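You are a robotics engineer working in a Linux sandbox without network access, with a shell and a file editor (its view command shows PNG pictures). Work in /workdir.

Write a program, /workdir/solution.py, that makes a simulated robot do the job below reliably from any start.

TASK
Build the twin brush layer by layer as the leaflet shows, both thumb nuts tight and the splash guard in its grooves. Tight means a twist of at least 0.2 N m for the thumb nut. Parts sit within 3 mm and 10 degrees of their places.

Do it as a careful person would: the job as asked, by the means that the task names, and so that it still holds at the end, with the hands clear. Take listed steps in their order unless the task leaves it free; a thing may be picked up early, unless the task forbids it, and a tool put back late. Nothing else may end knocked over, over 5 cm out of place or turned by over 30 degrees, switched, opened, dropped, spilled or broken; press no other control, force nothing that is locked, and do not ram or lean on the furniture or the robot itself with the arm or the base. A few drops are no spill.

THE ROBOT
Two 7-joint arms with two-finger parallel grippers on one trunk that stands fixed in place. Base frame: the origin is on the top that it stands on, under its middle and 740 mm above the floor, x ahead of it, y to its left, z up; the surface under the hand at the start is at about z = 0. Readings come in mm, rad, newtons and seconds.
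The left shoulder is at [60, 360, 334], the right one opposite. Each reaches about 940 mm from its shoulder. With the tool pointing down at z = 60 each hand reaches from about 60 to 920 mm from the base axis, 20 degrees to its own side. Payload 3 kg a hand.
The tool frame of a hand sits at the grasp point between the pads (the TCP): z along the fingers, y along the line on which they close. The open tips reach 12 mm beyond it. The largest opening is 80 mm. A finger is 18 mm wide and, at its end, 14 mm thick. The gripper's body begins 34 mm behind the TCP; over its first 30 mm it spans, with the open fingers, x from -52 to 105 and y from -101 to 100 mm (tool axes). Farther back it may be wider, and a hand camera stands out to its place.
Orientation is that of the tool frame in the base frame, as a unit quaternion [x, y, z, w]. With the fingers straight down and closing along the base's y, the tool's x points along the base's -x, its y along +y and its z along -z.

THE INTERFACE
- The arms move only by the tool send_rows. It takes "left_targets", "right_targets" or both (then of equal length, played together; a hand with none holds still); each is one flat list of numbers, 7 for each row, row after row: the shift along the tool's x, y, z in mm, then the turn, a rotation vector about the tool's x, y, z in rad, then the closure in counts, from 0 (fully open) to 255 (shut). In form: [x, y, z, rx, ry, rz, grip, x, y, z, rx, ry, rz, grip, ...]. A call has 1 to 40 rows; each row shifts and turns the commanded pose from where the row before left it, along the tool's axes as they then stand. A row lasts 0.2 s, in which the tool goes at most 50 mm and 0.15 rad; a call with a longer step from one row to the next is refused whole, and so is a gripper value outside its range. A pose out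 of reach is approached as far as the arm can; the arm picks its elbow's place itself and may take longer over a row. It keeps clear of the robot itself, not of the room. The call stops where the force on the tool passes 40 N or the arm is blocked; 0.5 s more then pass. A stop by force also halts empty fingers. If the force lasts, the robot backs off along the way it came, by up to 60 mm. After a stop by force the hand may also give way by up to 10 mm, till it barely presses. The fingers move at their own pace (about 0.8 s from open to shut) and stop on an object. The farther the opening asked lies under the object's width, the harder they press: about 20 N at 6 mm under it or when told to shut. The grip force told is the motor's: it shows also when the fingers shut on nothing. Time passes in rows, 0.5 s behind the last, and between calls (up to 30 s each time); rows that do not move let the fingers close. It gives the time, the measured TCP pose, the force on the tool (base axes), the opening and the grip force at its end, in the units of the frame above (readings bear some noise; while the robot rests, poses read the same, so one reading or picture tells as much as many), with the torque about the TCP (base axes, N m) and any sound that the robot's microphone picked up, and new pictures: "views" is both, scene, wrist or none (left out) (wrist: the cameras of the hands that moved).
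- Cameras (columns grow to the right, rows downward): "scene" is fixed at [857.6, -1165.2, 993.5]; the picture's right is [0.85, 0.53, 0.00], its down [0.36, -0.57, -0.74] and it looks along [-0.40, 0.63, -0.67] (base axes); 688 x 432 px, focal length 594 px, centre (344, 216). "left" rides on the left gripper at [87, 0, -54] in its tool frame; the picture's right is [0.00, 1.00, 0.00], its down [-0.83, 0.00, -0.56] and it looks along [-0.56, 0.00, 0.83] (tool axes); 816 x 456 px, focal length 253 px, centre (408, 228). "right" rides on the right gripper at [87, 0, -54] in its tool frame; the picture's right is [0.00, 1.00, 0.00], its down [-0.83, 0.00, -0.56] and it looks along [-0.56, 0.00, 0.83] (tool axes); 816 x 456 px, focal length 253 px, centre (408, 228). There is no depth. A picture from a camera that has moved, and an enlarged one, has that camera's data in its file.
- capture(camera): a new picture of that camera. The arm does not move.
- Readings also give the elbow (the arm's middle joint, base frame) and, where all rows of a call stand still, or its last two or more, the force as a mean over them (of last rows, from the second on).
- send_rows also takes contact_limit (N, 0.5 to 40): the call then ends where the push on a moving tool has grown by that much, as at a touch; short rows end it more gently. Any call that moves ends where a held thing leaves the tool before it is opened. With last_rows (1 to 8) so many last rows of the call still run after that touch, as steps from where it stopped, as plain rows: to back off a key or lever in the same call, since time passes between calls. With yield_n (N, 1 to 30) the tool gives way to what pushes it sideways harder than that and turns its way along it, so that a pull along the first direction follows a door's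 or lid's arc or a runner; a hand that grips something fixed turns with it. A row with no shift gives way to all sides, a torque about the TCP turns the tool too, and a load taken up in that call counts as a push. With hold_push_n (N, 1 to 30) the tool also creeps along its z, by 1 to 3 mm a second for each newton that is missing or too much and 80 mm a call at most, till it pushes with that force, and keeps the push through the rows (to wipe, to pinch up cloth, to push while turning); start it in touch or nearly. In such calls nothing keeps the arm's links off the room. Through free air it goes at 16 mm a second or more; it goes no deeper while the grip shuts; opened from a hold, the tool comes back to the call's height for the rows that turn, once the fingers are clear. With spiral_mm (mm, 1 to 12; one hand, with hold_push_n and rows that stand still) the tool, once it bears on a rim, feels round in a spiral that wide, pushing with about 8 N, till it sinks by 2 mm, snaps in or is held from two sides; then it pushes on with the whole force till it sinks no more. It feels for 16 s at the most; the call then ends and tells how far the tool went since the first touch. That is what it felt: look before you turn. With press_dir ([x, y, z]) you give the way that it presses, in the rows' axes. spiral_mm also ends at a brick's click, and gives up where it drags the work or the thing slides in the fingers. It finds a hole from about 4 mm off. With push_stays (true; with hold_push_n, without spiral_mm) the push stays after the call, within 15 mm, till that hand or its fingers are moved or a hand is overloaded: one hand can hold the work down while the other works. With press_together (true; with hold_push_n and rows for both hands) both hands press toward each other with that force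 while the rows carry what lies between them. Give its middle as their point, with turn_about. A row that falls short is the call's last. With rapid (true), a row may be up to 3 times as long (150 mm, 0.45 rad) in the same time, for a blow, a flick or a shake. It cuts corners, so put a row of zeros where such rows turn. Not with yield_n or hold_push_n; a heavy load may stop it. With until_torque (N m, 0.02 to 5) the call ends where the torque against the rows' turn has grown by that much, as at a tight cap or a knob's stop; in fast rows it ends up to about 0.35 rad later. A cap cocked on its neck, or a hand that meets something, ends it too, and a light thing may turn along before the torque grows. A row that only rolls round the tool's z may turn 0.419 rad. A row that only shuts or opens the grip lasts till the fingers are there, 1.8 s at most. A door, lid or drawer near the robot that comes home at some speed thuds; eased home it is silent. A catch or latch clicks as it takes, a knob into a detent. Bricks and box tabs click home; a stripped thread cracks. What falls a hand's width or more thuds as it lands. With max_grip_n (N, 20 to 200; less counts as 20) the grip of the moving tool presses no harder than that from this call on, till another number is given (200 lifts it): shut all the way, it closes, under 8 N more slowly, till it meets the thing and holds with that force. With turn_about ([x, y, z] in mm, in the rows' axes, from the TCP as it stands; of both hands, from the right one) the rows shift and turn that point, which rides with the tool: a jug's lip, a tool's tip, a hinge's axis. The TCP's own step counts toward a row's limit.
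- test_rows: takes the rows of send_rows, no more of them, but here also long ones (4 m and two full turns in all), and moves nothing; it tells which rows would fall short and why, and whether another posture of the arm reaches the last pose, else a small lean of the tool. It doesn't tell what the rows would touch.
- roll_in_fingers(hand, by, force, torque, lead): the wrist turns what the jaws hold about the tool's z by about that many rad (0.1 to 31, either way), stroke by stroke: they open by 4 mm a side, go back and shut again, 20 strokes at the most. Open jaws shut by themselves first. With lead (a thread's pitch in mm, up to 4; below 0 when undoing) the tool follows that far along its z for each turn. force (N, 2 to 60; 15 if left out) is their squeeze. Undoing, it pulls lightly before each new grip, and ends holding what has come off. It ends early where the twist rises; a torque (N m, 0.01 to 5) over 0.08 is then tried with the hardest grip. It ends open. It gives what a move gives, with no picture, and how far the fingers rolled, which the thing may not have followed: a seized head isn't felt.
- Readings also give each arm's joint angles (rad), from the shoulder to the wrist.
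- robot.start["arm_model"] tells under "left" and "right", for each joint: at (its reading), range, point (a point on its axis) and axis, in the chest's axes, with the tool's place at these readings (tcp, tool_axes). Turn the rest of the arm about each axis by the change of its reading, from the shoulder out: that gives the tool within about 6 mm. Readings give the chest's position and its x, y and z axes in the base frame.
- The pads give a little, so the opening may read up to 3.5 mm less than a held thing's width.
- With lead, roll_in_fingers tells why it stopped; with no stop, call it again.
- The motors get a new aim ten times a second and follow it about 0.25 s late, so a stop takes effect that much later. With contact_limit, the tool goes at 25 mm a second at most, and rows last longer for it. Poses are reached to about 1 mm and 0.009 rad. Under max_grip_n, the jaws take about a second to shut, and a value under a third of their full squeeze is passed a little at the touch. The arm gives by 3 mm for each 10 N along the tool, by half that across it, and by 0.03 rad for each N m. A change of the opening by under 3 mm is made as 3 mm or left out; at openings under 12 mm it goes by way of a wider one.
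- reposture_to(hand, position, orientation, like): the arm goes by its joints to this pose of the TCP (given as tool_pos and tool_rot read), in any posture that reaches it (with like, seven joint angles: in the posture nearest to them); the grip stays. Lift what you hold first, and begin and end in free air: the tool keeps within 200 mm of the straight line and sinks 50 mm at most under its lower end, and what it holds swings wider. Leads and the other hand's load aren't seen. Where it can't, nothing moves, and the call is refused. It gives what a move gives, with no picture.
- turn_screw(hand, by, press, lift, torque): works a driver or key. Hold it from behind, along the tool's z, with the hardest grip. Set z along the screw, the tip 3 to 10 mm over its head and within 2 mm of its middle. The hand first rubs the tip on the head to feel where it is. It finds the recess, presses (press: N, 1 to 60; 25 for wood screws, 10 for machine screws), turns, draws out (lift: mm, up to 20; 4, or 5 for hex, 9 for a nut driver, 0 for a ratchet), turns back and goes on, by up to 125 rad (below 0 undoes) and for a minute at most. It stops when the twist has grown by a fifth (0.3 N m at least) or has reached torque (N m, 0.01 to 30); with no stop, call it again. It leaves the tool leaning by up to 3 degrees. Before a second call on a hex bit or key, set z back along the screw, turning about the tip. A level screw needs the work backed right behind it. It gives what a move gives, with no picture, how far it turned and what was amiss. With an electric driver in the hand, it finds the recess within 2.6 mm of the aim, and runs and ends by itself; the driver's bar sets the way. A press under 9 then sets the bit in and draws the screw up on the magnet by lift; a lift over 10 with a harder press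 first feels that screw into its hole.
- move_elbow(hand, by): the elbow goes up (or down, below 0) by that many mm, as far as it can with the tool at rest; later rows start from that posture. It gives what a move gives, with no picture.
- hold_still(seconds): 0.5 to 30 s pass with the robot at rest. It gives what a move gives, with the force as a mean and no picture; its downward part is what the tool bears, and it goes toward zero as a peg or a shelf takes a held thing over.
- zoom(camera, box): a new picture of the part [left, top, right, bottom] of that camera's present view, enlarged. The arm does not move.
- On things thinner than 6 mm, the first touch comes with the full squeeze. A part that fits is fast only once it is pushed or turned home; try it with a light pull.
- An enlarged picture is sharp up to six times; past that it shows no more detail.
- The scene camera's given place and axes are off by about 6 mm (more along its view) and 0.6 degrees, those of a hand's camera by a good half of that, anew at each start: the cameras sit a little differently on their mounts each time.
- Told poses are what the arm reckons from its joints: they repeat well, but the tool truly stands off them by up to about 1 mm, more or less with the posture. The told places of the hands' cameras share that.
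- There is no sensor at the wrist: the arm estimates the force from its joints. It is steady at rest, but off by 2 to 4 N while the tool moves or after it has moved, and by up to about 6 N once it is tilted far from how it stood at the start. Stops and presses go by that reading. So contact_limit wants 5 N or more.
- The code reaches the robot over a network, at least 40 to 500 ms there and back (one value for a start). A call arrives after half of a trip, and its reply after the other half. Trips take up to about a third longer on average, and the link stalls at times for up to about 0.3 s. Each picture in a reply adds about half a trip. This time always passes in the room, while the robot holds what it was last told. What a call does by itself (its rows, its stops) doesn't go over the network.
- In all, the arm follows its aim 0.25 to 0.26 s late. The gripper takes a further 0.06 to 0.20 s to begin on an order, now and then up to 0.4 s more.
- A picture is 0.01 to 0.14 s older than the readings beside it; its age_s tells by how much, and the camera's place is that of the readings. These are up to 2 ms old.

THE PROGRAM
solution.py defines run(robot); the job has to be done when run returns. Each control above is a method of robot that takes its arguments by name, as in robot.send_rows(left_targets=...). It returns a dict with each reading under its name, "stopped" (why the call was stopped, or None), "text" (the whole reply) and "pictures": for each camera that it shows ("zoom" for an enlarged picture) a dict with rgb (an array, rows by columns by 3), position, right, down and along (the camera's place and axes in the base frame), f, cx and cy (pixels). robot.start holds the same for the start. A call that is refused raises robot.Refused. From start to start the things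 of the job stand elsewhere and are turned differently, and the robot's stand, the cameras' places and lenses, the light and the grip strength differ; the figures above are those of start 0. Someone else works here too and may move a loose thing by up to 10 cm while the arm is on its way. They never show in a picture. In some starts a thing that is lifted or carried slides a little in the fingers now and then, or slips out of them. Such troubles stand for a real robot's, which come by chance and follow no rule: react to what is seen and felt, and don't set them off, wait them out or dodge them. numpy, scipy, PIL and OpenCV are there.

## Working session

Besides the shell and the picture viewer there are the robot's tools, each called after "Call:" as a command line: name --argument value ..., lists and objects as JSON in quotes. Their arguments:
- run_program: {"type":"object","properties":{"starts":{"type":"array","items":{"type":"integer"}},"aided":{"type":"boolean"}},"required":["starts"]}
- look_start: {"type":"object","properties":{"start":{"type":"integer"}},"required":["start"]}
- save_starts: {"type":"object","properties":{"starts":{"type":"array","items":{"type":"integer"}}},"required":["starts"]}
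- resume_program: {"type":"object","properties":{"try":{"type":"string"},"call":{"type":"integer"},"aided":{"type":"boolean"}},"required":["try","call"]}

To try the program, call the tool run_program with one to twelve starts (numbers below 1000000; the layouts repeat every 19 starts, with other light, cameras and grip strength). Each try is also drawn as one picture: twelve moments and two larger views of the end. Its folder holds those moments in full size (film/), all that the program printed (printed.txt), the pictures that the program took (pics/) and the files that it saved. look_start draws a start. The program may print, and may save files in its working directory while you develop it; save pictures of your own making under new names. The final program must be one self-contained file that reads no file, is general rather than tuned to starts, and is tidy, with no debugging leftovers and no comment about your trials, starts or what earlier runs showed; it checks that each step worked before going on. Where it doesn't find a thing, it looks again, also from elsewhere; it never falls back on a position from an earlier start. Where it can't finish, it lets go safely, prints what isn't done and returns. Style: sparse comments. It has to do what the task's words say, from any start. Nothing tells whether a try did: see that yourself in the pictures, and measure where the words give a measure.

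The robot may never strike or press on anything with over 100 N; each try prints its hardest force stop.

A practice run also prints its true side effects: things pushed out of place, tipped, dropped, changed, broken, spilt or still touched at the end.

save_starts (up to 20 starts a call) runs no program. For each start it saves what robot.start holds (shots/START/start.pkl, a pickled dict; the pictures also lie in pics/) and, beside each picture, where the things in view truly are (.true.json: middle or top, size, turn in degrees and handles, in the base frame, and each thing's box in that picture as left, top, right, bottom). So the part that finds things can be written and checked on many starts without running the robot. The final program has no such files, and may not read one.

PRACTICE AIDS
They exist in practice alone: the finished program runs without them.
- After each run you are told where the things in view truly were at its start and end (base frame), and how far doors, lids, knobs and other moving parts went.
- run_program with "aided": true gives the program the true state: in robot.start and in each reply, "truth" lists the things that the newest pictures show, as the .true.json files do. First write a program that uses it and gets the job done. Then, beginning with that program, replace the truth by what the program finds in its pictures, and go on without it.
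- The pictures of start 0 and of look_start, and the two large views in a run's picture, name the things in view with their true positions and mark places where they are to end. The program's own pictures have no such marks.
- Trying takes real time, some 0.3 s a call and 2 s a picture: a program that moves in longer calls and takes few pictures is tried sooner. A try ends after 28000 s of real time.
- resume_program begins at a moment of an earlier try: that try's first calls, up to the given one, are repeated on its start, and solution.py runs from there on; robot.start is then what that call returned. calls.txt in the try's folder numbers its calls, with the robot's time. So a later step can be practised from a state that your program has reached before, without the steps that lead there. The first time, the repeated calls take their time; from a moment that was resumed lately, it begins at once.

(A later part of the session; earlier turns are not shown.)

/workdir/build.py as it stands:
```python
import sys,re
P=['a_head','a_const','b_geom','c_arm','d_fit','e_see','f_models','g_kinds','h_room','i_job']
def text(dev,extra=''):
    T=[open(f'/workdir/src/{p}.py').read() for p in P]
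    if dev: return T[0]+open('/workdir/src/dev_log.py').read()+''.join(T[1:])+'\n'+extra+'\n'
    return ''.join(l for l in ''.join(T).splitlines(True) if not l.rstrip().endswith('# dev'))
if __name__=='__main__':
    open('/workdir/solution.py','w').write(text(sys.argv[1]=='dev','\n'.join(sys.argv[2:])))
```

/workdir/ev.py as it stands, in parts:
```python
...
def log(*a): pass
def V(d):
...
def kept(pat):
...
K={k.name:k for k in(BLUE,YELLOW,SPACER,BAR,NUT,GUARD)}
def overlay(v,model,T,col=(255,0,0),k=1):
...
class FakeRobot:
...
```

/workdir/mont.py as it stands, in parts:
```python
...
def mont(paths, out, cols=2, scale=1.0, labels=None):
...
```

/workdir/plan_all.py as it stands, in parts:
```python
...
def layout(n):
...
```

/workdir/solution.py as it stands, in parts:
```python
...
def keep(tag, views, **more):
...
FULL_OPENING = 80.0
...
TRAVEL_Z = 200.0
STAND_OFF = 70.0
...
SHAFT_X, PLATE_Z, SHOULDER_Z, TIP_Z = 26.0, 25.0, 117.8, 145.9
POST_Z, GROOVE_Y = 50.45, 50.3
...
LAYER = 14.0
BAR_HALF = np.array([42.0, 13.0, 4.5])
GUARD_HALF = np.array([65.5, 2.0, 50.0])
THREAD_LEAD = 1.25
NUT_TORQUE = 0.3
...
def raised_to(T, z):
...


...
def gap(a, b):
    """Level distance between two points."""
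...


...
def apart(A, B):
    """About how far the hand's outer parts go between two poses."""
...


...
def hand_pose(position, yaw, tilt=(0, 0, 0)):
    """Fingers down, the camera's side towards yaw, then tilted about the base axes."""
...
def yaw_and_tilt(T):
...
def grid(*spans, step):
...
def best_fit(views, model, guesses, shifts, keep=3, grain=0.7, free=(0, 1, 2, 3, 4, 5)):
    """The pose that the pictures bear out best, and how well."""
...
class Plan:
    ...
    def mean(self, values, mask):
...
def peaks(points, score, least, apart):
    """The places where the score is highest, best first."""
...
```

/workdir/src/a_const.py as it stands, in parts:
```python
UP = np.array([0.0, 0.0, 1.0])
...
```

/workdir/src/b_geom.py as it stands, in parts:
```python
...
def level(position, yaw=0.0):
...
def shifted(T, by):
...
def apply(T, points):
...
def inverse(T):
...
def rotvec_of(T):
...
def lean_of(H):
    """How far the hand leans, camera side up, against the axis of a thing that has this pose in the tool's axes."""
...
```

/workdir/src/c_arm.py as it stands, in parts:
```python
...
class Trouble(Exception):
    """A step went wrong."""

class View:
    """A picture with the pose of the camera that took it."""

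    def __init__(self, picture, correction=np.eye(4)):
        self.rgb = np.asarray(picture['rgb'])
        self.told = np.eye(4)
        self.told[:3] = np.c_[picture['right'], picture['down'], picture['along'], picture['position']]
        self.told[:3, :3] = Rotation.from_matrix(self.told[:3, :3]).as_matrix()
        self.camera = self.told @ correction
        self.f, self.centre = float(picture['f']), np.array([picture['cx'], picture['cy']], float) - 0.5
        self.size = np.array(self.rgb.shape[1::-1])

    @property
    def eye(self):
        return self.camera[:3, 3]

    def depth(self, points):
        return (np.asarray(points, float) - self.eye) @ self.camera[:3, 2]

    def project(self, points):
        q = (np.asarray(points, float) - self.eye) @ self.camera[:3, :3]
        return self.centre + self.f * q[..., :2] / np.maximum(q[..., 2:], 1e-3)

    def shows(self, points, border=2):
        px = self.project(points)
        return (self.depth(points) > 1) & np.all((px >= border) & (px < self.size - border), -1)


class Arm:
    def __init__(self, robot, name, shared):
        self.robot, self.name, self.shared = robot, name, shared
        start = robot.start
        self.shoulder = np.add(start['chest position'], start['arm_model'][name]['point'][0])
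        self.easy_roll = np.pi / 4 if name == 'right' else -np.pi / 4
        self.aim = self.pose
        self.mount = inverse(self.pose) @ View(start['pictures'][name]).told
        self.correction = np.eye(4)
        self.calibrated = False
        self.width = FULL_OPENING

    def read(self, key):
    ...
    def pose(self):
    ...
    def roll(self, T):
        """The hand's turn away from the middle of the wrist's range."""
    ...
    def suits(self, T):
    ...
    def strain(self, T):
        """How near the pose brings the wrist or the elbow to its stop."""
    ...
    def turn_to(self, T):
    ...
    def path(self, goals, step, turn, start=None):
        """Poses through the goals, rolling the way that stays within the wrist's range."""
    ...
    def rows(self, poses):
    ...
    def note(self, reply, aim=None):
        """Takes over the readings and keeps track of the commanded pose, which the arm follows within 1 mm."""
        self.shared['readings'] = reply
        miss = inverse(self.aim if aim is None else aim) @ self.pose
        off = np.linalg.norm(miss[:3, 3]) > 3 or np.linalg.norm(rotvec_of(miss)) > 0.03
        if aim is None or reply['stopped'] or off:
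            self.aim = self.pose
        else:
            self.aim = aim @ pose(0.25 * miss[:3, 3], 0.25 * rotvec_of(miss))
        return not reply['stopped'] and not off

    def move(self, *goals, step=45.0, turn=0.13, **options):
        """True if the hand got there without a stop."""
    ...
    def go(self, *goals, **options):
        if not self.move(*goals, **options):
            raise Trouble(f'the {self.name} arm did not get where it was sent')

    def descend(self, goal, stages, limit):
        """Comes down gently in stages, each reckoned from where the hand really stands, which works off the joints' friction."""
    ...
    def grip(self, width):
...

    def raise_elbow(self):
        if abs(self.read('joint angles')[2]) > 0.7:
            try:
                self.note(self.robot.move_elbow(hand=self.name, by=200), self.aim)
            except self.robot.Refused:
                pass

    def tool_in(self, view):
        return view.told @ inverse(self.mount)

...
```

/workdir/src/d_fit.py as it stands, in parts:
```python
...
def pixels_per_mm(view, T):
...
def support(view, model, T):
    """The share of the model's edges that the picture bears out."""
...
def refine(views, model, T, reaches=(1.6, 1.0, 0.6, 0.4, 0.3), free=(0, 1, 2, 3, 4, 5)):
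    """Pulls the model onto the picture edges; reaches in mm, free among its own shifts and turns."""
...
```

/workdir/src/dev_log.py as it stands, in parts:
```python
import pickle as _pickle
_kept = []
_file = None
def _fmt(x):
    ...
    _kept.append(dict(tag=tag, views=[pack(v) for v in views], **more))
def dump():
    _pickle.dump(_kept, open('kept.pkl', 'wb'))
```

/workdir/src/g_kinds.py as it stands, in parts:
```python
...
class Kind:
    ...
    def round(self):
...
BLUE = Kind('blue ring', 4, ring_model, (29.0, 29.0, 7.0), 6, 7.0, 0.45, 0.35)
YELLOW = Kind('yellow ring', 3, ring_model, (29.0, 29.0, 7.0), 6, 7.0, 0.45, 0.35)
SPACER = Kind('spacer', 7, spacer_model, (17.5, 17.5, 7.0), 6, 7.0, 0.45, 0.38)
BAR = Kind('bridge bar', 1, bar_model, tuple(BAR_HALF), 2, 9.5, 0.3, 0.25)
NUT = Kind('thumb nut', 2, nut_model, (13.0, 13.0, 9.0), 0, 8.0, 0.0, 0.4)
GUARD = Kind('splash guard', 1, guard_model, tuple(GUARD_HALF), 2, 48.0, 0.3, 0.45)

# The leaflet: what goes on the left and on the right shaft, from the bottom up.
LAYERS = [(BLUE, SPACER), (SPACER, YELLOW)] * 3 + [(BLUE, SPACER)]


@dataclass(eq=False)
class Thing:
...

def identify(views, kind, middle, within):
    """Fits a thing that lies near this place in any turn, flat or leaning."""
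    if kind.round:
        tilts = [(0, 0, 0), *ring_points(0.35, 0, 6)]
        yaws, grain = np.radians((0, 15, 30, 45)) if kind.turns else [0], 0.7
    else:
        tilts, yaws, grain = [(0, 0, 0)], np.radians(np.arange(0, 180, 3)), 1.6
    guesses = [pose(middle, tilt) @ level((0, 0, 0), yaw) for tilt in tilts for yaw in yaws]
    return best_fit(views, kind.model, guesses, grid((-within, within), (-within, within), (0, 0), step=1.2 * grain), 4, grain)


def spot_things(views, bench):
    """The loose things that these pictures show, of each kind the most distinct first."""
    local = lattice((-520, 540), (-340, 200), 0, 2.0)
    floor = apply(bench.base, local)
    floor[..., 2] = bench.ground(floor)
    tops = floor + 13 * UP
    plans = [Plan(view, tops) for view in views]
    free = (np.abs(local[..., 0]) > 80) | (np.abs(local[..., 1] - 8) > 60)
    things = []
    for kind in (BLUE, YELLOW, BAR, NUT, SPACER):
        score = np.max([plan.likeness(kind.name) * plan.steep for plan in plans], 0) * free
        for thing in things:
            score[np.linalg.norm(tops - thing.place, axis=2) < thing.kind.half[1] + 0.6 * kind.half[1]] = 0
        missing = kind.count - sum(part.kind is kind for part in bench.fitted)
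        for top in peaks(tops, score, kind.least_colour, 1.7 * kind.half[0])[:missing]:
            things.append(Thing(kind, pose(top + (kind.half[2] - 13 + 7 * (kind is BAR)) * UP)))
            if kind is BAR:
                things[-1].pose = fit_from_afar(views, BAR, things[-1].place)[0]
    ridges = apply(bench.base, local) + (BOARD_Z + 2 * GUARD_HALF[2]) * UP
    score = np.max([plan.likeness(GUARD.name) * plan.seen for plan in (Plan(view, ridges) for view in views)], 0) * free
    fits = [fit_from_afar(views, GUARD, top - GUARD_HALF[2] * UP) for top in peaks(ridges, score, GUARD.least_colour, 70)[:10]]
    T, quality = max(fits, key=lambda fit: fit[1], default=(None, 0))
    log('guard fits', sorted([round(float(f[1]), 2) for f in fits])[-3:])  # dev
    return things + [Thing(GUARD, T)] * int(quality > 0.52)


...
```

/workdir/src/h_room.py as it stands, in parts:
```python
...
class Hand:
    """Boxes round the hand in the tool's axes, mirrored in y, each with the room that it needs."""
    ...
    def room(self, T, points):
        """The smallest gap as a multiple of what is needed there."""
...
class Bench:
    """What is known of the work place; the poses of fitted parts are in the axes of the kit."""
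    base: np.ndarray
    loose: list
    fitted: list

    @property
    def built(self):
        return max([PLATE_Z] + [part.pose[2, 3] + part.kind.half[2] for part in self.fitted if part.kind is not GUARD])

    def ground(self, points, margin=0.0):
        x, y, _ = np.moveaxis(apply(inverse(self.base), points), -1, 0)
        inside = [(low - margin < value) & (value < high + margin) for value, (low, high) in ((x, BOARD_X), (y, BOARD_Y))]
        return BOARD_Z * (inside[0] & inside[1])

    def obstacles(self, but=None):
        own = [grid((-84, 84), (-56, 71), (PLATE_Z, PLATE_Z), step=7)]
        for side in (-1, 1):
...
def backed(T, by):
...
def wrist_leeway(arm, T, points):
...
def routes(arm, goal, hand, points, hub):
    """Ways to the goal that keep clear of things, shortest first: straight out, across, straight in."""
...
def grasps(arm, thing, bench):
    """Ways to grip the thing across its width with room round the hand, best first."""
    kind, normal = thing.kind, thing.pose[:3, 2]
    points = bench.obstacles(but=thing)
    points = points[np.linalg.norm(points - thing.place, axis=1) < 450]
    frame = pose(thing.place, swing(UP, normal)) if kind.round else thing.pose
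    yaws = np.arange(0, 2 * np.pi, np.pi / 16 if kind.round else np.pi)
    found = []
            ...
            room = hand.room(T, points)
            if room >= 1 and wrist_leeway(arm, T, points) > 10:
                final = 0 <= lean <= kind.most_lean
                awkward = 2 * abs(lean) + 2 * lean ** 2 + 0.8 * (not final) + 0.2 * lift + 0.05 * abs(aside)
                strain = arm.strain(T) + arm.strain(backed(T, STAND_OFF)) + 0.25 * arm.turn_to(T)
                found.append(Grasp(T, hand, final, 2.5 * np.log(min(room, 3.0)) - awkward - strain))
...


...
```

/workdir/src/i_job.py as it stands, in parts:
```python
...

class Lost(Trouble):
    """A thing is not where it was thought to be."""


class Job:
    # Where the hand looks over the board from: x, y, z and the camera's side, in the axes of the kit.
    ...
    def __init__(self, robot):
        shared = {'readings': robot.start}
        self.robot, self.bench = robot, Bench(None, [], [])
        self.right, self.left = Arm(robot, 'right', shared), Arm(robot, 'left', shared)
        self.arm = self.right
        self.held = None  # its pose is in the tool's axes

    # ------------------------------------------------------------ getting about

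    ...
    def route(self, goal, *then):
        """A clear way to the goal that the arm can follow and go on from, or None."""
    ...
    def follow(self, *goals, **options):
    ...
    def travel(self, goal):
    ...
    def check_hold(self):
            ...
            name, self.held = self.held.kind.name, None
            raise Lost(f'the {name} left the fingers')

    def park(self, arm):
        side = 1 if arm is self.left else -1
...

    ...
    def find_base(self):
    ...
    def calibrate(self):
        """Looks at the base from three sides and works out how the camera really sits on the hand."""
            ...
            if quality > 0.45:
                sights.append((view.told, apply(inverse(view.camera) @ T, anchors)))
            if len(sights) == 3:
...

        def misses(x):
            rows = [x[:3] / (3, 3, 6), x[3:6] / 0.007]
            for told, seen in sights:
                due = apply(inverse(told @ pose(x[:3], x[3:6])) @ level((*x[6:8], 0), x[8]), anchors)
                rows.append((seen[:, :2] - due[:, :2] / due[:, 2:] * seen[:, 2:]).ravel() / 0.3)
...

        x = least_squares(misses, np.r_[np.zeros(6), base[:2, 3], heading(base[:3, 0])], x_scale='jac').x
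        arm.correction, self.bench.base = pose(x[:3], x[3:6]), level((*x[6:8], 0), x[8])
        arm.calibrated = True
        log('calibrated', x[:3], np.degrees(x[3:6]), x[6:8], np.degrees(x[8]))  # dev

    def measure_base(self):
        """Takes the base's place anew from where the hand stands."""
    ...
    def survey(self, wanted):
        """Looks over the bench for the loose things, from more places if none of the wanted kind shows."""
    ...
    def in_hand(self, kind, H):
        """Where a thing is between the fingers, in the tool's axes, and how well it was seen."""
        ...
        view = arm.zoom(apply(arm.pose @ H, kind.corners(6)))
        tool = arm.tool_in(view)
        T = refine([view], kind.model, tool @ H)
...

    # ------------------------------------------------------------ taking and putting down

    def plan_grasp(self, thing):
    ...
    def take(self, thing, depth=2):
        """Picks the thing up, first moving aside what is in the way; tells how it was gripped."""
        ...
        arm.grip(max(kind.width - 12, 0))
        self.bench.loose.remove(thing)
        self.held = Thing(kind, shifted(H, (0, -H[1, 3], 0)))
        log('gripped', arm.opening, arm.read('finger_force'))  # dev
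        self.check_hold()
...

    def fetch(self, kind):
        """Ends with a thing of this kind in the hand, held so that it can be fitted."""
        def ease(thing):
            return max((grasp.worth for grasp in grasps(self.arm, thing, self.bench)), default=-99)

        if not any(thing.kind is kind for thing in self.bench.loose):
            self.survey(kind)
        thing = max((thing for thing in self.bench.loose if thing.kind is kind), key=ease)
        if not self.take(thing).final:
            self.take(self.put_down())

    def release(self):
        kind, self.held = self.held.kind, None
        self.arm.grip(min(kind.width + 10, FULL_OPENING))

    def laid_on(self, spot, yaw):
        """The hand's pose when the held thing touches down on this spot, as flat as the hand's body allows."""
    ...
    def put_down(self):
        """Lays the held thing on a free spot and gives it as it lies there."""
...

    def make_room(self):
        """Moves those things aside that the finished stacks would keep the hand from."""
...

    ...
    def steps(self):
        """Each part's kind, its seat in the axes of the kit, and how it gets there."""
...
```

```bash
cd /workdir && python3 - <<'EOF'
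p='src/c_arm.py'; s=open(p).read()
a=s.index('class View:'); b=s.index('    @property\n    def eye')
s=s[:a]+'''class View:
    """A picture with the pose of the camera that took it."""

    def __init__(self, picture, camera):
        self.rgb, self.camera = np.asarray(picture['rgb']), camera
        self.f, self.centre = float(picture['f']), np.array([picture['cx'], picture['cy']], float) - 0.5
        self.size = np.array(self.rgb.shape[1::-1])

'''+s[b:]
s=s.replace('''        self.mount = inverse(self.pose) @ View(start['pictures'][name]).told
        self.correction = np.eye(4)
        self.calibrated = False
''','''        told = start['pictures'][name]
        axes = Rotation.from_matrix(np.c_[told['right'], told['down'], told['along']])
        self.mount = inverse(self.pose) @ pose(told['position'], axes.as_rotvec())
        self.mount0 = self.mount  # dev
''')
a=s.index('    def tool_in(')
s=s[:a]+'''    def view(self, picture):
        """The camera is placed by the tool's pose, so that what is seen and what is moved share one frame."""
        return View(picture, self.pose @ self.mount)

    def look(self):
        return self.view(self.robot.capture(camera=self.name)['pictures'][self.name])

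    def zoom(self, points):
        """An enlarged picture that holds these points."""
        whole = self.view(self.robot.start['pictures'][self.name])
        px = np.clip(whole.project(points), 0, whole.size)
        size = np.clip(np.max(np.ptp(px, axis=0) / whole.size), 1 / 6, 1) * whole.size
        corner = np.clip((px.min(0) + px.max(0) - size) / 2, 0, whole.size - size)
        box = [int(round(x)) for x in (*corner, *(corner + size))]
        picture = self.robot.zoom(camera=self.name, box=box)['pictures']['zoom']
        _told.append((self.pose, self.mount0, np.c_[picture['right'], picture['down'], picture['along'], picture['position']]))  # dev
        return self.view(picture)


'''
s=s.replace('''        off = np.linalg.norm(miss[:3, 3]) > 3 or np.linalg.norm(rotvec_of(miss)) > 0.03
        if aim is None or reply['stopped'] or off:
            self.aim = self.pose
        else:
            self.aim = aim @ pose(0.25 * miss[:3, 3], 0.25 * rotvec_of(miss))
        return not reply['stopped'] and not off
''','''        off = max(np.linalg.norm(miss[:3, 3]), 100 * np.linalg.norm(rotvec_of(miss)))
        if aim is None or reply['stopped'] or off > 3:
            self.aim = self.pose
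        else:
            self.aim = aim @ pose(0.25 * miss[:3, 3], 0.25 * rotvec_of(miss))
        return not reply['stopped'] and off < 8
''')
open(p,'w').write(s)
p='src/dev_log.py'; s=open(p).read()
s=s.replace("_kept = []","_kept = []\n_told = []").replace("def dump():\n","def dump():\n    _pickle.dump(_told, open('told.pkl', 'wb'))\n")
open(p,'w').write(s)
p='src/i_job.py'; s=open(p).read()
s=s.replace("sights.append((view.told,","sights.append((view.camera,")
s=s.replace("for told, seen in sights:","for camera, seen in sights:").replace("inverse(told @ pose(x[:3], x[3:6]))","inverse(camera @ pose(x[:3], x[3:6]))")
s=s.replace("""        arm.correction, self.bench.base = pose(x[:3], x[3:6]), level((*x[6:8], 0), x[8])
        arm.calibrated = True
""","""        arm.mount, self.bench.base = arm.mount @ pose(x[:3], x[3:6]), level((*x[6:8], 0), x[8])
""")
s=s.replace("tool = arm.tool_in(view)","tool = arm.pose")
open(p,'w').write(s)
EOF
cat > s.py <<'EOF'
from plan_all import *
for name,ks in kept('014_start8'):
    k=[k for k in ks if k['tag']=='survey'][-1]
    J=layout(8); J.bench.base=k['base']; J.bench.loose=[]
    g=[t for t in spot_things([V(v) for v in k['views']],J.bench) if t.kind is GUARD][0]
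    print(g.pose.round(2), apply(inverse(J.bench.base),g.place))
    J.bench.loose=[g]; J.bench.fitted=[Thing(k,s) for k,s,_ in J.steps()[:17]]
    G=grasps(J.arm,g,J.bench); pts=J.bench.obstacles(g)
    for gr in G: print(gr.worth,gr.hand.room(gr.pose,pts),np.degrees(lean_of(inverse(gr.pose)@g.pose)),np.degrees(J.arm.roll(gr.pose)))
    J.arm.aim=J.hub
    for gr in G[:3]: print([len(w) for w in routes(J.arm,backed(gr.pose,70),gr.hand,J.bench.obstacles(),J.hub)])
EOF
python3 s.py; tail -n 5 runs/014_start8/calls.txt
```

```text
[[ -0.7   -0.71   0.   283.52]
 [  0.71  -0.7    0.    35.32]
 [  0.     0.     1.    59.  ]
 [  0.     0.     0.     1.  ]] [-305.42382147  100.3949903    59.        ]
2.5127558509986896 5.0 2.0603602714407706e-31 29.165691456814674
2.1919204322620454 5.0 8.0 29.165691456814674
1.7880846676641082 5.0 15.999999999999996 29.165691456814674
1.3919204322620453 5.0 -7.999999999999998 29.165691456814674
0.9880846676641085 5.0 -15.999999999999996 29.165691456814674
0.7530563987857595 5.0 1.4996773960418733e-30 -150.83430854318533
0.5016954203294182 5.0 -24.000000000000004 29.165691456814674
0.4683062280600392 5.0 8.0 -150.83430854318533
0.43512182605328326 5.0 25.0 29.165691456814674
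0.1030756229858445 5.0 15.999999999999996 -150.83430854318533
-0.3007488229519785 5.0 34.99999999999999 29.165691456814674
-0.3007488229519785 5.0 -34.99999999999999 29.165691456814674
-0.40048495088194724 5.0 -8.0 -150.83430854318533
-0.8331249088038599 5.0 -15.999999999999995 -150.83430854318533
-1.163259182284456 5.0 45.00000000000001 29.165691456814674
-1.2048574878272662 5.0 25.000000000000004 -150.83430854318533
-1.3441990404058464 5.0 -24.000000000000004 -150.83430854318533
-1.8908272488126916 5.0 34.99999999999999 -150.83430854318533
-2.15129284584488 5.0 55.0 29.165691456814674
-2.173849883495567 5.0 -34.99999999999999 -150.83430854318533
-2.705907892333159 5.0 45.00000000000002 -150.83430854318533
-3.6510845926169893 5.0 55.0 -150.83430854318533
[1, 2, 2, 3]
[1, 2, 2, 3]
[1, 2, 2, 3, 2, 3]
505 1108.2 s zoom
506 1109.6 s send_rows
507 1110.6 s send_rows
508 1111.7 s move_elbow
509 1111.8 s zoom
```

```bash
cd /workdir && python3 - <<'EOF'
import pickle
s=pickle.load(open('shots/0/start.pkl','rb'))
print(s['arm_model']['right'].keys()); 
for n in('right','left'):
    m=s['arm_model'][n]; print(m['range'][6],m['axis'][6],m['tool_axes'],m['at'][6])
EOF
cat > s.py <<'EOF'
from ev import *
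ims=[]
for name,ks in kept('014_start[58]'):
    for k in ks:
        if k['tag']!='stacked': continue
        v=V(k['views'][0]); kind=K[k['kind']]; S=k['seat']
        o=[]
        for dz in(-14,-7,0,4,7,14,28):
            T=refine([v],kind.model,shifted(S,dz*UP),(1.0,.6,.4),free=(0,1,2,5))
            o.append('%d:%.2f(%.1f)'%(dz,support(v,kind.model,T),(T-S)[2,3]))
        print(name[-2:],kind.name[:3],int(S[2,3]),'px/mm %.1f'%pixels_per_mm(v,S),*o)
        if name.endswith('8') and int(S[2,3]) in(32,74,116,127): ims.append(overlay(v,kind.model,S))
mont(ims[:6],'v/a.png',3,0.6)
EOF
python3 s.py; grep -h 'stage 1[01][0-9]\.' runs/014_start[58]/log.txt
```

```text
dict_keys(['at', 'range', 'point', 'axis', 'slides', 'tcp', 'tool_axes'])
[-3.64774, 2.07694] [-0.0006, 0.0031, -1.0] [[-1.0, 0.003, 0.0006], [0.003, 1.0, 0.0031], [-0.0006, 0.0031, -1.0]] -0.18186
[-3.64774, 2.07694] [-0.0003, 0.001, 1.0] [[-1.0, -0.0019, -0.0003], [-0.0019, 1.0, -0.001], [0.0003, -0.001, -1.0]] 0.75974
t5 blu 32 px/mm 2.0 -14:0.20(-13.6) -7:0.49(-3.1) 0:0.63(2.0) 4:0.46(3.6) 7:0.31(5.1) 14:0.23(15.7) 28:0.23(28.5)
t5 spa 31 px/mm 1.8 -14:0.28(-14.3) -7:0.27(-8.1) 0:0.68(1.4) 4:0.67(1.4) 7:0.32(6.7) 14:0.37(12.9) 28:0.19(27.4)
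t5 spa 45 px/mm 2.1 -14:0.33(-13.6) -7:0.28(-5.9) 0:0.68(1.6) 4:0.35(6.7) 7:0.32(6.1) 14:0.31(13.5) 28:0.24(25.6)
t5 yel 45 px/mm 1.9 -14:0.23(-15.1) -7:0.34(-4.7) 0:0.60(1.2) 4:0.49(2.0) 7:0.31(3.6) 14:0.20(12.8) 28:0.25(28.3)
t5 blu 59 px/mm 2.2 -14:0.16(-15.6) -7:0.33(-8.6) 0:0.65(1.7) 4:0.29(2.7) 7:0.28(6.6) 14:0.23(13.8) 28:0.23(26.8)
t5 spa 59 px/mm 2.2 -14:0.25(-12.2) -7:0.27(-3.2) 0:0.66(1.9) 4:0.50(5.0) 7:0.33(8.0) 14:0.35(13.3) 28:0.25(27.2)
t5 spa 73 px/mm 2.4 -14:0.29(-13.9) -7:0.28(-5.6) 0:0.68(1.3) 4:0.31(4.5) 7:0.33(8.2) 14:0.33(12.8) 28:0.24(27.1)
t5 yel 73 px/mm 2.1 -14:0.21(-15.7) -7:0.39(-3.4) 0:0.65(1.1) 4:0.33(3.4) 7:0.31(7.2) 14:0.27(14.0) 28:0.26(27.5)
t5 blu 87 px/mm 2.5 -14:0.24(-14.1) -7:0.26(-6.3) 0:0.69(0.5) 4:0.35(3.7) 7:0.30(9.4) 14:0.26(12.8) 28:0.29(28.8)
t5 spa 87 px/mm 2.5 -14:0.35(-12.8) -7:0.31(-6.8) 0:0.74(1.0) 4:0.41(5.7) 7:0.34(6.9) 14:0.36(14.4) 28:0.22(29.4)
t5 spa 101 px/mm 3.1 -14:0.33(-13.2) -7:0.26(-5.2) 0:0.75(1.0) 4:0.32(5.3) 7:0.29(8.1) 14:0.28(13.9) 28:0.17(27.6)
t5 yel 101 px/mm 2.7 -14:0.25(-12.9) -7:0.26(-4.7) 0:0.68(0.7) 4:0.39(1.9) 7:0.33(5.9) 14:0.27(16.4) 28:0.34(28.4)
t5 blu 115 px/mm 3.0 -14:0.22(-17.4) -7:0.34(-6.8) 0:0.71(0.2) 4:0.61(1.5) 7:0.24(7.3) 14:0.22(14.6) 28:0.30(27.6)
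t5 spa 115 px/mm 2.9 -14:0.30(-15.6) -7:0.24(-5.9) 0:0.77(1.0) 4:0.36(5.0) 7:0.30(6.9) 14:0.29(13.7) 28:0.26(27.3)
t8 blu 32 px/mm 1.9 -14:0.26(-14.3) -7:0.35(-9.6) 0:0.54(2.5) 4:0.52(4.5) 7:0.31(9.0) 14:0.22(16.5) 28:0.35(27.3)
t8 spa 32 px/mm 2.1 -14:0.32(-15.1) -7:0.28(-8.2) 0:0.68(2.2) 4:0.63(3.4) 7:0.32(8.4) 14:0.34(14.8) 28:0.23(29.2)
t8 spa 45 px/mm 2.0 -14:0.35(-11.2) -7:0.32(-5.4) 0:0.69(2.7) 4:0.67(3.8) 7:0.33(8.6) 14:0.31(12.2) 28:0.24(31.1)
t8 yel 45 px/mm 2.1 -14:0.24(-12.7) -7:0.49(-3.7) 0:0.59(0.2) 4:0.35(5.8) 7:0.31(9.7) 14:0.29(15.8) 28:0.26(27.3)
t8 blu 59 px/mm 2.1 -14:0.26(-14.5) -7:0.41(-4.5) 0:0.62(1.7) 4:0.34(3.2) 7:0.34(7.1) 14:0.31(14.0) 28:0.27(27.4)
t8 spa 59 px/mm 2.2 -14:0.32(-11.5) -7:0.30(-4.8) 0:0.65(2.6) 4:0.63(4.2) 7:0.34(7.6) 14:0.31(13.7) 28:0.25(27.7)
t8 spa 73 px/mm 2.2 -14:0.34(-13.4) -7:0.33(-2.7) 0:0.71(2.2) 4:0.45(6.4) 7:0.33(8.5) 14:0.31(13.7) 28:0.27(25.7)
t8 yel 73 px/mm 2.9 -14:0.44(-11.8) -7:0.50(-5.1) 0:0.64(0.8) 4:0.43(3.0) 7:0.29(9.7) 14:0.27(16.0) 28:0.24(27.3)
t8 blu 87 px/mm 2.5 -14:0.18(-14.1) -7:0.35(-9.5) 0:0.64(1.8) 4:0.37(3.8) 7:0.32(8.2) 14:0.29(12.0) 28:0.28(29.3)
t8 spa 87 px/mm 2.5 -14:0.31(-13.2) -7:0.30(-7.6) 0:0.67(1.5) 4:0.47(5.4) 7:0.38(7.8) 14:0.34(13.6) 28:0.24(27.3)
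t8 spa 101 px/mm 3.0 -14:0.33(-13.3) -7:0.28(-5.5) 0:0.70(1.3) 4:0.33(4.8) 7:0.30(7.8) 14:0.28(14.8) 28:0.18(28.4)
t8 yel 101 px/mm 3.2 -14:0.29(-14.0) -7:0.43(-8.2) 0:0.60(-1.2) 4:0.44(6.5) 7:0.30(7.3) 14:0.29(13.0) 28:0.31(27.2)
t8 blu 115 px/mm 2.8 -14:0.28(-13.2) -7:0.29(-6.5) 0:0.65(0.0) 4:0.38(2.8) 7:0.29(5.6) 14:0.36(13.8) 28:0.43(28.1)
t8 spa 115 px/mm 3.7 -14:0.32(-14.4) -7:0.29(-5.3) 0:0.67(1.1) 4:0.59(2.0) 7:0.35(8.3) 14:0.25(13.8) 28:0.19(27.7)
t8 bri 127 px/mm 3.2 -14:0.23(-13.5) -7:0.43(-4.3) 0:0.64(-0.5) 4:0.29(2.5) 7:0.38(6.0) 14:0.23(13.4) 28:0.19(28.1)
   stage 108.00 [-0.2 -0.2 107.4] [0.2 -0.4 0.3] [-0.7 -1.2 0.3] True
   stage 108.00 [0.0 0.2 107.8] [0.3 0.2 -0.1] [0.1 -1.0 0.1] True
   stage 108.00 [0.3 0.6 109.0] [-0.2 0.2 0.3] [1.5 -4.1 1.3] True
   stage 108.00 [0.1 0.1 108.2] [0.2 0.1 0.1] [0.5 1.1 0.5] True
   stage 108.00 [-0.1 0.3 108.0] [-0.0 0.2 0.1] [0.2 0.0 0.4] True
   stage 108.00 [0.5 0.5 108.5] [0.1 -0.3 0.0] [2.6 0.8 0.4] True
   stage 108.00 [-0.1 -0.1 108.1] [-0.1 0.0 -0.1] [0.8 -0.9 -0.1] True
   stage 108.00 [-0.5 0.5 107.8] [0.0 -0.2 0.2] [1.1 4.2 1.1] True
   stage 108.00 [-0.2 -0.1 107.8] [0.2 0.0 0.3] [2.0 -0.1 0.2] True
   stage 108.00 [0.6 0.4 108.3] [-0.0 -0.2 -0.1] [2.8 1.3 1.4] True
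   stage 106.00 [0.6 -1.4 105.1] [-0.3 -0.2 -0.1] [1.1 -3.7 1.5] True
   stage 108.00 [0.2 -1.5 108.7] [-0.1 -0.2 -0.0] [1.4 -2.9 1.2] True
   stage 116.00 [0.2 0.1 117.7] [-0.0 -0.3 -0.1] [-1.0 0.1 1.4] False
   stage 116.00 [0.8 -1.4 116.7] [-0.1 -0.3 0.0] [4.9 -2.2 1.7] True
   stage 108.00 [0.2 0.0 108.3] [-0.1 -0.4 0.0] [-1.1 3.6 0.8] True
   stage 108.00 [0.2 0.2 107.5] [-0.0 -0.2 0.0] [0.7 0.4 0.1] True
   stage 110.00 [0.1 1.0 110.8] [0.4 0.2 0.1] [1.6 3.6 1.8] True
   stage 108.00 [-0.5 0.9 109.3] [0.2 -0.3 0.1] [-0.8 4.9 1.0] True
   stage 108.00 [0.2 0.3 107.1] [0.3 0.1 0.1] [0.9 0.3 -0.2] True
   stage 108.00 [-0.2 0.7 108.4] [0.1 -0.0 0.6] [0.8 3.3 0.9] True
   stage 108.00 [0.2 0.4 108.2] [-0.1 -0.4 -0.0] [0.2 3.7 2.3] True
   stage 102.00 [-1.1 0.5 124.1] [-0.3 -0.2 0.3] [-0.9 -1.3 2.7] False
   stage 108.00 [-0.0 0.5 108.2] [-0.0 -0.0 0.4] [1.6 3.6 1.0] True
   stage 108.00 [0.1 -0.2 106.9] [0.1 -0.0 -0.2] [-0.3 -0.1 0.2] True
   stage 108.00 [-0.1 0.3 107.6] [-0.0 0.4 0.1] [-1.1 -4.0 0.2] True
   stage 102.00 [-1.0 0.0 102.2] [-0.2 0.1 0.0] [-3.5 -1.9 4.0] True
   stage 116.00 [-0.4 -0.1 116.1] [-0.2 0.1 -0.1] [-3.0 0.2 0.9] True
   stage 116.00 [-0.6 -0.2 116.3] [0.2 -0.2 0.0] [0.6 -0.4 0.2] True
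```

View /workdir/v/a.png

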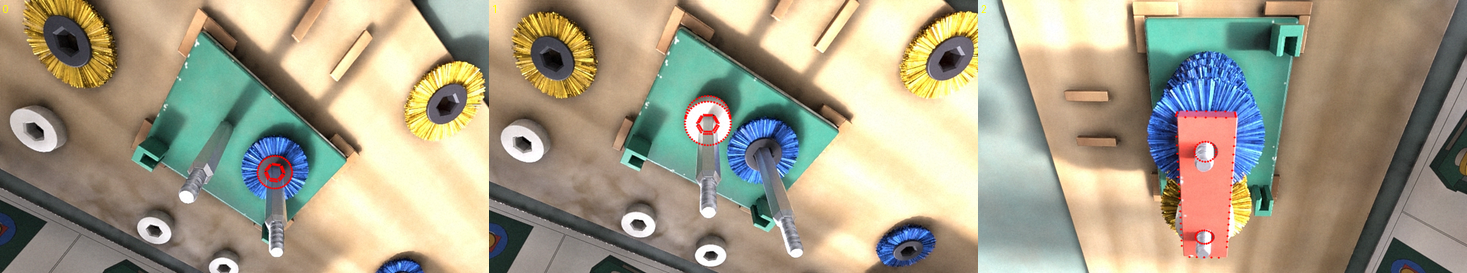

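```bash
cd /workdir && python3 - <<'EOF'
p='src/c_arm.py'; s=open(p).read()
s=s.replace('''        self.easy_roll = np.pi / 4 if name == 'right' else -np.pi / 4
''','''        model = start['arm_model'][name]
        self.wrist_middle = np.mean(model['range'][6])
        self.wrist_sense = np.sign(np.dot(model['axis'][6], model['tool_axes'][2]))
        self.easy_roll = -self.wrist_sense * self.wrist_middle
''').replace('''        self.shoulder = np.add(start['chest position'], start['arm_model'][name]['point'][0])
        model = start['arm_model'][name]
''','''        model = start['arm_model'][name]
        self.shoulder = np.add(start['chest position'], model['point'][0])
''')
s=s.replace('''    def raise_elbow(''','''    def unwind(self):
        """Rolls the wrist back to the middle of its range."""
        by = self.wrist_sense * (self.wrist_middle - self.read('joint angles')[6])
        poses = [self.aim @ level((0, 0, 0), by * k / 12) for k in range(1, 13)]
        self.note(self.robot.send_rows(**self.rows(poses)), poses[-1])

    def raise_elbow(''')
open(p,'w').write(s)

p='src/g_kinds.py'; s=open(p).read()
s=s.replace('''        for top in peaks(tops, score, kind.least_colour, 1.7 * kind.half[0])[:missing]:
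''','''        spots = peaks(tops, score, kind.least_colour, 1.7 * kind.half[0])
        for top in sorted(spots, key=partial(bench.failures_at, kind))[:missing]:
''')
open(p,'w').write(s)

p='src/h_room.py'; s=open(p).read()
s=s.replace('''    fitted: list
''','''    fitted: list
    failures: list

    def failures_at(self, kind, place):
        return sum(thing.kind is kind and gap(thing.place, place) < 15 for thing in self.failures)
''')
s=s.replace('''            if room >= 1 and wrist_leeway(arm, T, points) > 10:
                final = 0 <= lean <= kind.most_lean
''','''            final = 0 <= lean <= kind.most_lean
            if room >= 1 and wrist_leeway(arm, T, points) > 10 and (final or kind is not GUARD):
''')
open(p,'w').write(s)

p='src/i_job.py'; s=open(p).read()
s=s.replace("Bench(None, [], [])","Bench(None, [], [], [])")
s=s.replace('''class Lost(Trouble):
    """A thing is not where it was thought to be."""


''','').replace('raise Lost','raise Trouble')
s=s.replace('''    def park(self''','''    def rise(self):
        """Takes the hand up from wherever it stands."""
        arm = self.arm
        if arm.aim[2, 3] < 60:
            arm.move(backed(arm.aim, STAND_OFF), step=20)
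        arm.move(raised_to(arm.aim, max(arm.aim[2, 3], TRAVEL_Z)), step=20)
        self.check_hold()

    def park(self''')
s=s.replace('''    # ------------------------------------------------------------ taking and putting down
''','''    def find_on_base(self, part, below, above):
        """Where a part is, in the axes of the kit, if it is on its seat or this far under or over it; else None."""
        kind, T = part.kind, self.bench.base @ part.pose
        corners = apply(T, kind.corners(5))
        view = self.arm.zoom(np.vstack([corners - below * UP, corners + above * UP]))
        guesses = [T @ level((0, 0, 0), yaw) for yaw in ((0, 0.26, -0.26, 0.52) if kind.turns == 6 else (0,))]
        shifts = grid((-1, 1), (-1, 1), (-below, above), step=0.7)
        found, quality = best_fit([view], kind.model, guesses, shifts, 2, free=(0, 1, 2, 5))
        keep('on_base', [view], kind=kind.name, seat=T, T=found, quality=quality)  # dev
        log('on base', kind.name, quality, (found - T)[:3, 3])  # dev
        return inverse(self.bench.base) @ found if quality > 0.5 and gap(found[:3, 3], T[:3, 3]) < 3 else None

    def is_seated(self, part):
        """Looks whether the part sits in its place, if need be from several sides."""
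        for roll in (None, -1.2, 1.2):
            if roll is not None:
                self.travel(self.hub @ level((0, 0, 0), roll))
            found = self.find_on_base(part, 8, 8)
            if found is not None and abs(found[2, 3] - part.pose[2, 3]) < 3:
                return True
        return False

    # ------------------------------------------------------------ taking and putting down
''')
s=s.replace('''        thing = max((thing for thing in self.bench.loose if thing.kind is kind), key=ease)
        if not self.take(thing).final:
            self.take(self.put_down())
''','''        thing = max((thing for thing in self.bench.loose if thing.kind is kind), key=ease)
        try:
            final = self.take(thing).final
        except Trouble:
            self.bench.failures.append(thing)
            raise
        if not final:
            self.take(self.put_down())
''').replace('''            return max((grasp.worth for grasp in grasps(self.arm, thing, self.bench)), default=-99)
''','''            worth = max((grasp.worth for grasp in grasps(self.arm, thing, self.bench)), default=-20)
            return worth - 10 * self.bench.failures_at(kind, thing.place)
''')
s=s.replace("""        self.bench.loose.remove(thing)
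""","""        self.bench.loose.remove(thing)
        self.taken_from = thing.pose
""").replace("""        self.held = None  # its pose is in the tool's axes
""","""        self.held = None  # its pose is in the tool's axes
        self.taken_from = None
""")
a=s.index('    def make_room(')
s=s[:a]+'''    def put_back(self):
        """Stands the held guard in its holder again."""
        home = self.taken_from
        self.travel(shifted(home, 40 * UP) @ inverse(self.held.pose))
        self.lower(inverse(self.bench.base) @ home, home[2, 3] + np.array([32, 26, 0]), 8)
        self.release()
        self.rise()

    def make_room(self):
        """Moves those things aside that the finished stacks would keep the hand from."""
        now, later = replace(self.bench, loose=[]), replace(self.bench, loose=[], fitted=PARTS[:2 * len(LAYERS)])
        for thing in [thing for thing in self.bench.loose if gap(thing.place, now.base[:3, 3]) < 170]:
            if grasps(self.arm, thing, now) and not grasps(self.arm, thing, later):
                log('MAKE ROOM', thing.kind.name, thing.place)  # dev
                self.take(thing)
                self.put_down()

    # ------------------------------------------------------------ fitting

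    def bring(self, seat, entry_z, highest):
        """Carries the held thing to the height entry_z over its seat; gives its pose for letting go, at most this high."""
        arm, kind, H = self.arm, self.held.kind, self.held.pose
        hand, points = Hand(kind.width + 10, kind.width - 2, 30), self.bench.obstacles()
        options = []
        for yaw in np.arange(0, 2 * np.pi, 2 * np.pi / (kind.turns or 12)):
            for z in np.arange(seat[2, 3], highest + 0.1, 2.0):
                target = raised_to(seat, z) @ level((0, 0, 0), yaw)
                T = self.tool_for(target)
                if T[2, 3] > 105 and arm.suits(T) and hand.room(T, points) > 0.55:
                    room = hand.room(shifted(T, 10 * UP), points)
                    options.append((min(room, 3) - 0.1 * z - 0.25 * arm.turn_to(T) - arm.strain(T), target, T))
                    break
        for _, target, T in sorted(options, key=lambda option: -option[0]):
            way = self.route(self.tool_for(raised_to(target, entry_z)), T)
            if way:
                self.follow(*way)
                return target
        raise Trouble(f'the {kind.name} cannot be fitted as it is held')

    def tool_for(self, target):
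        return self.bench.base @ target @ inverse(self.held.pose)

    def line_up(self, target):
        """Measures the held thing and brings it to the target, which is in the axes of the kit."""
        self.follow(self.tool_for(target), step=10)
        for _ in range(3):
            H, quality = self.in_hand(self.held.kind, self.held.pose)
            if quality < 0.45:
                raise Trouble(f'the {self.held.kind.name} does not sit well in the fingers')
            before, self.held.pose = self.held.pose, H
            if apart(before, H) < 5:
                return
            self.follow(shifted(self.arm.aim, 10 * UP), shifted(self.tool_for(target), 10 * UP), self.tool_for(target), step=10)

    def lower(self, target, heights, limit):
        """Lowers the held thing over the target through these heights, till it meets something; tells its height."""
        self.arm.descend(self.tool_for(raised_to(target, 0.0)), heights, limit)
        self.check_hold()
        return (self.arm.pose @ self.held.pose)[2, 3]

    def stack(self, part):
        """Threads the held ring, spacer or bar onto the shafts and lets it slide home."""
        kind, seat_z = part.kind, part.pose[2, 3]
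        entry_z, shoulder_z = TIP_Z + kind.half[2] + 12, SHOULDER_Z + kind.half[2]
        target = self.bring(part.pose, entry_z, max(seat_z, SHOULDER_Z + 1))
        heights = [z for z in (entry_z - 4, entry_z - 8, shoulder_z + 16, shoulder_z + 9, shoulder_z + 5) if z > target[2, 3] + 3]
        for attempt in range(4):
            self.line_up(raised_to(target, entry_z))
            if attempt:
                self.measure_base()
            z = self.lower(target, heights + [target[2, 3]], 10 + 3 * attempt)
            if z < max(shoulder_z - 4, seat_z + 2):
                self.release()
                return
        raise Trouble(f'the {kind.name} does not go onto the shaft')

    def screw_on(self, part):
        """Sets the held nut on the thread and turns it down till it is tight."""
        arm, seat, on_tip = self.arm, part.pose, TIP_Z + NUT.half[2]
        target = self.bring(raised_to(seat, on_tip), on_tip + 14, on_tip)
        for _ in range(3):
            self.line_up(raised_to(target, on_tip + 14))
            if abs(self.held.pose[0, 3]) > 3 or abs(lean_of(self.held.pose)) > 0.07:
                raise Trouble('the thumb nut sits askew in the fingers')
            if self.lower(target, on_tip + np.array([10, 7, 4, 2, -6]), 5) < on_tip:
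                break
            self.measure_base()
        else:
            raise Trouble('the thumb nut does not go onto the thread')
        self.held = None
        self.tighten(part)

    def tighten(self, part):
        arm, seat = self.arm, part.pose
        for _ in range(8):
            reply = self.robot.roll_in_fingers(hand=arm.name, by=31, force=15, torque=NUT_TORQUE, lead=THREAD_LEAD)
            arm.note(reply)
            arm.width = arm.opening
            log('roll', arm.pose[:3, 3], arm.opening, arm.read('joint angles')[6], reply['stopped'], reply['strokes'], reply['fingers rolled'], '|', reply['text'].split('chest axes')[-1][60:500].replace('\\n', ' / '))  # dev
            found = self.find_on_base(part, 3, 16)
            if found is None:
                raise Trouble('the thumb nut is not on its thread')
            if found[2, 3] < seat[2, 3] + 1.5 and reply['strokes'] < 20:
                return
            place = apply(self.bench.base, found[:3, 3]) + NUT.grip_z * UP
            arm.go(hand_pose(place, yaw_and_tilt(arm.aim)[0]))
        raise Trouble('the thumb nut does not get tight')

    def slot_in(self, part):
        """Lowers the held guard into the grooves of the two posts."""
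        seat_z, on_posts = part.pose[2, 3], POST_Z + GUARD_HALF[2]
        target = self.bring(part.pose, on_posts + 14, seat_z + 6)
        for aside in (0, 0, -1, 1, -2, 2):
            self.line_up(raised_to(target, on_posts + 14))
            if self.lower(shifted(target, (aside, 0, 0)), [on_posts + 10, on_posts + 6, on_posts + 3, seat_z - 1.5], 8) < seat_z + 3:
                self.release()
                return
        raise Trouble('the splash guard does not go into its grooves')

    # ------------------------------------------------------------ the whole

    def fit(self, part):
        self.fetch(part.kind)
        {NUT: self.screw_on, GUARD: self.slot_in}.get(part.kind, self.stack)(part)
        self.rise()
        if part.kind is NUT:
            self.arm.unwind()
        self.arm.raise_elbow()
        if not self.is_seated(part):
            raise Trouble(f'the {part.kind.name} is not on its seat')
        self.bench.fitted.append(part)
        self.measure_base()

    def let_go(self):
        """Ends with an empty, open hand well over the bench."""
        self.rise()
        if self.held:
            self.put_back() if self.held.kind is GUARD else self.put_down()
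        self.arm.grip(FULL_OPENING)
        self.rise()

    def persist(self, step, wanted, tries=6):
        """Does a step; after any trouble it frees the hand and looks over the bench anew."""
        for attempt in range(tries):
            try:
                if attempt:
                    self.let_go()
                    self.arm.unwind()
                    self.survey(wanted)
                return step()
            except (Trouble, self.robot.Refused) as trouble:
                print(f'Trouble: {trouble}.')
                log('TROUBLE', trouble, self.arm.shared['readings']['time'])  # dev
        raise Trouble(f'the {wanted.name} could not be dealt with')

    def build(self):
        self.park(self.left)
        self.right.go(raised_to(self.right.aim, 400))
        self.find_base()
        self.calibrate()
        self.survey(BAR)
        self.persist(self.make_room, BAR)
        for part in PARTS:
            log('STEP', part.kind.name, part.place, self.arm.shared['readings']['time'])  # dev
            self.persist(partial(self.fit, part), part.kind)

    def finish(self):
        try:
            self.let_go()
            self.arm.move(raised_to(self.arm.aim, 300))
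        except (Trouble, self.robot.Refused) as trouble:
            print(f'Trouble: {trouble}.')
        left = [part.kind.name for part in PARTS[len(self.bench.fitted):]]
        print('Not fitted: ' + ', '.join(left) + '.' if left else 'The twin brush is built.')


def run(robot):
    job = Job(robot)
    try:
        job.build()
    except (Trouble, robot.Refused) as trouble:
        print(f'Giving up: {trouble}.')
    finally:  # dev
        dump()  # dev
    job.finish()
'''
open(p,'w').write(s)

p='src/g_kinds.py'; s=open(p).read()
s=s.replace('''# The leaflet: what goes on the left and on the right shaft, from the bottom up.
LAYERS = [(BLUE, SPACER), (SPACER, YELLOW)] * 3 + [(BLUE, SPACER)]

''','')
s=s.replace('''def identify(''','''# The leaflet: what goes on the left and on the right shaft, from the bottom up, and all parts on their seats in order.
LAYERS = [(BLUE, SPACER), (SPACER, YELLOW)] * 3 + [(BLUE, SPACER)]
STACK_Z = PLATE_Z + LAYER * len(LAYERS)
PARTS = [Thing(kind, level((side * SHAFT_X, 0, PLATE_Z + LAYER * (k + 0.5)), np.pi / 2))
         for k, layer in enumerate(LAYERS) for side, kind in zip((-1, 1), layer)]
PARTS += [Thing(BAR, level((0, 0, STACK_Z + BAR_HALF[2])))]
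PARTS += [Thing(NUT, level((side * SHAFT_X, 0, STACK_Z + 2 * BAR_HALF[2] + NUT.half[2]))) for side in (-1, 1)]
PARTS += [Thing(GUARD, level((0, GROOVE_Y, PLATE_Z + GUARD_HALF[2])))]


def identify(''')
open(p,'w').write(s)
EOF
python3 build.py dev; python3 - <<'EOF'
import sys; sys.path.insert(0,'/workdir')
from ev import *
J=Job(FakeRobot(0)); print(J.right.easy_roll,J.left.easy_roll,J.right.wrist_sense)
EOF
python3 -m pyflakes solution.py 2>&1 | head
```

```text
0.7854000000000001 -0.7854000000000001 1.0
python3.13: No module named pyflakes
```

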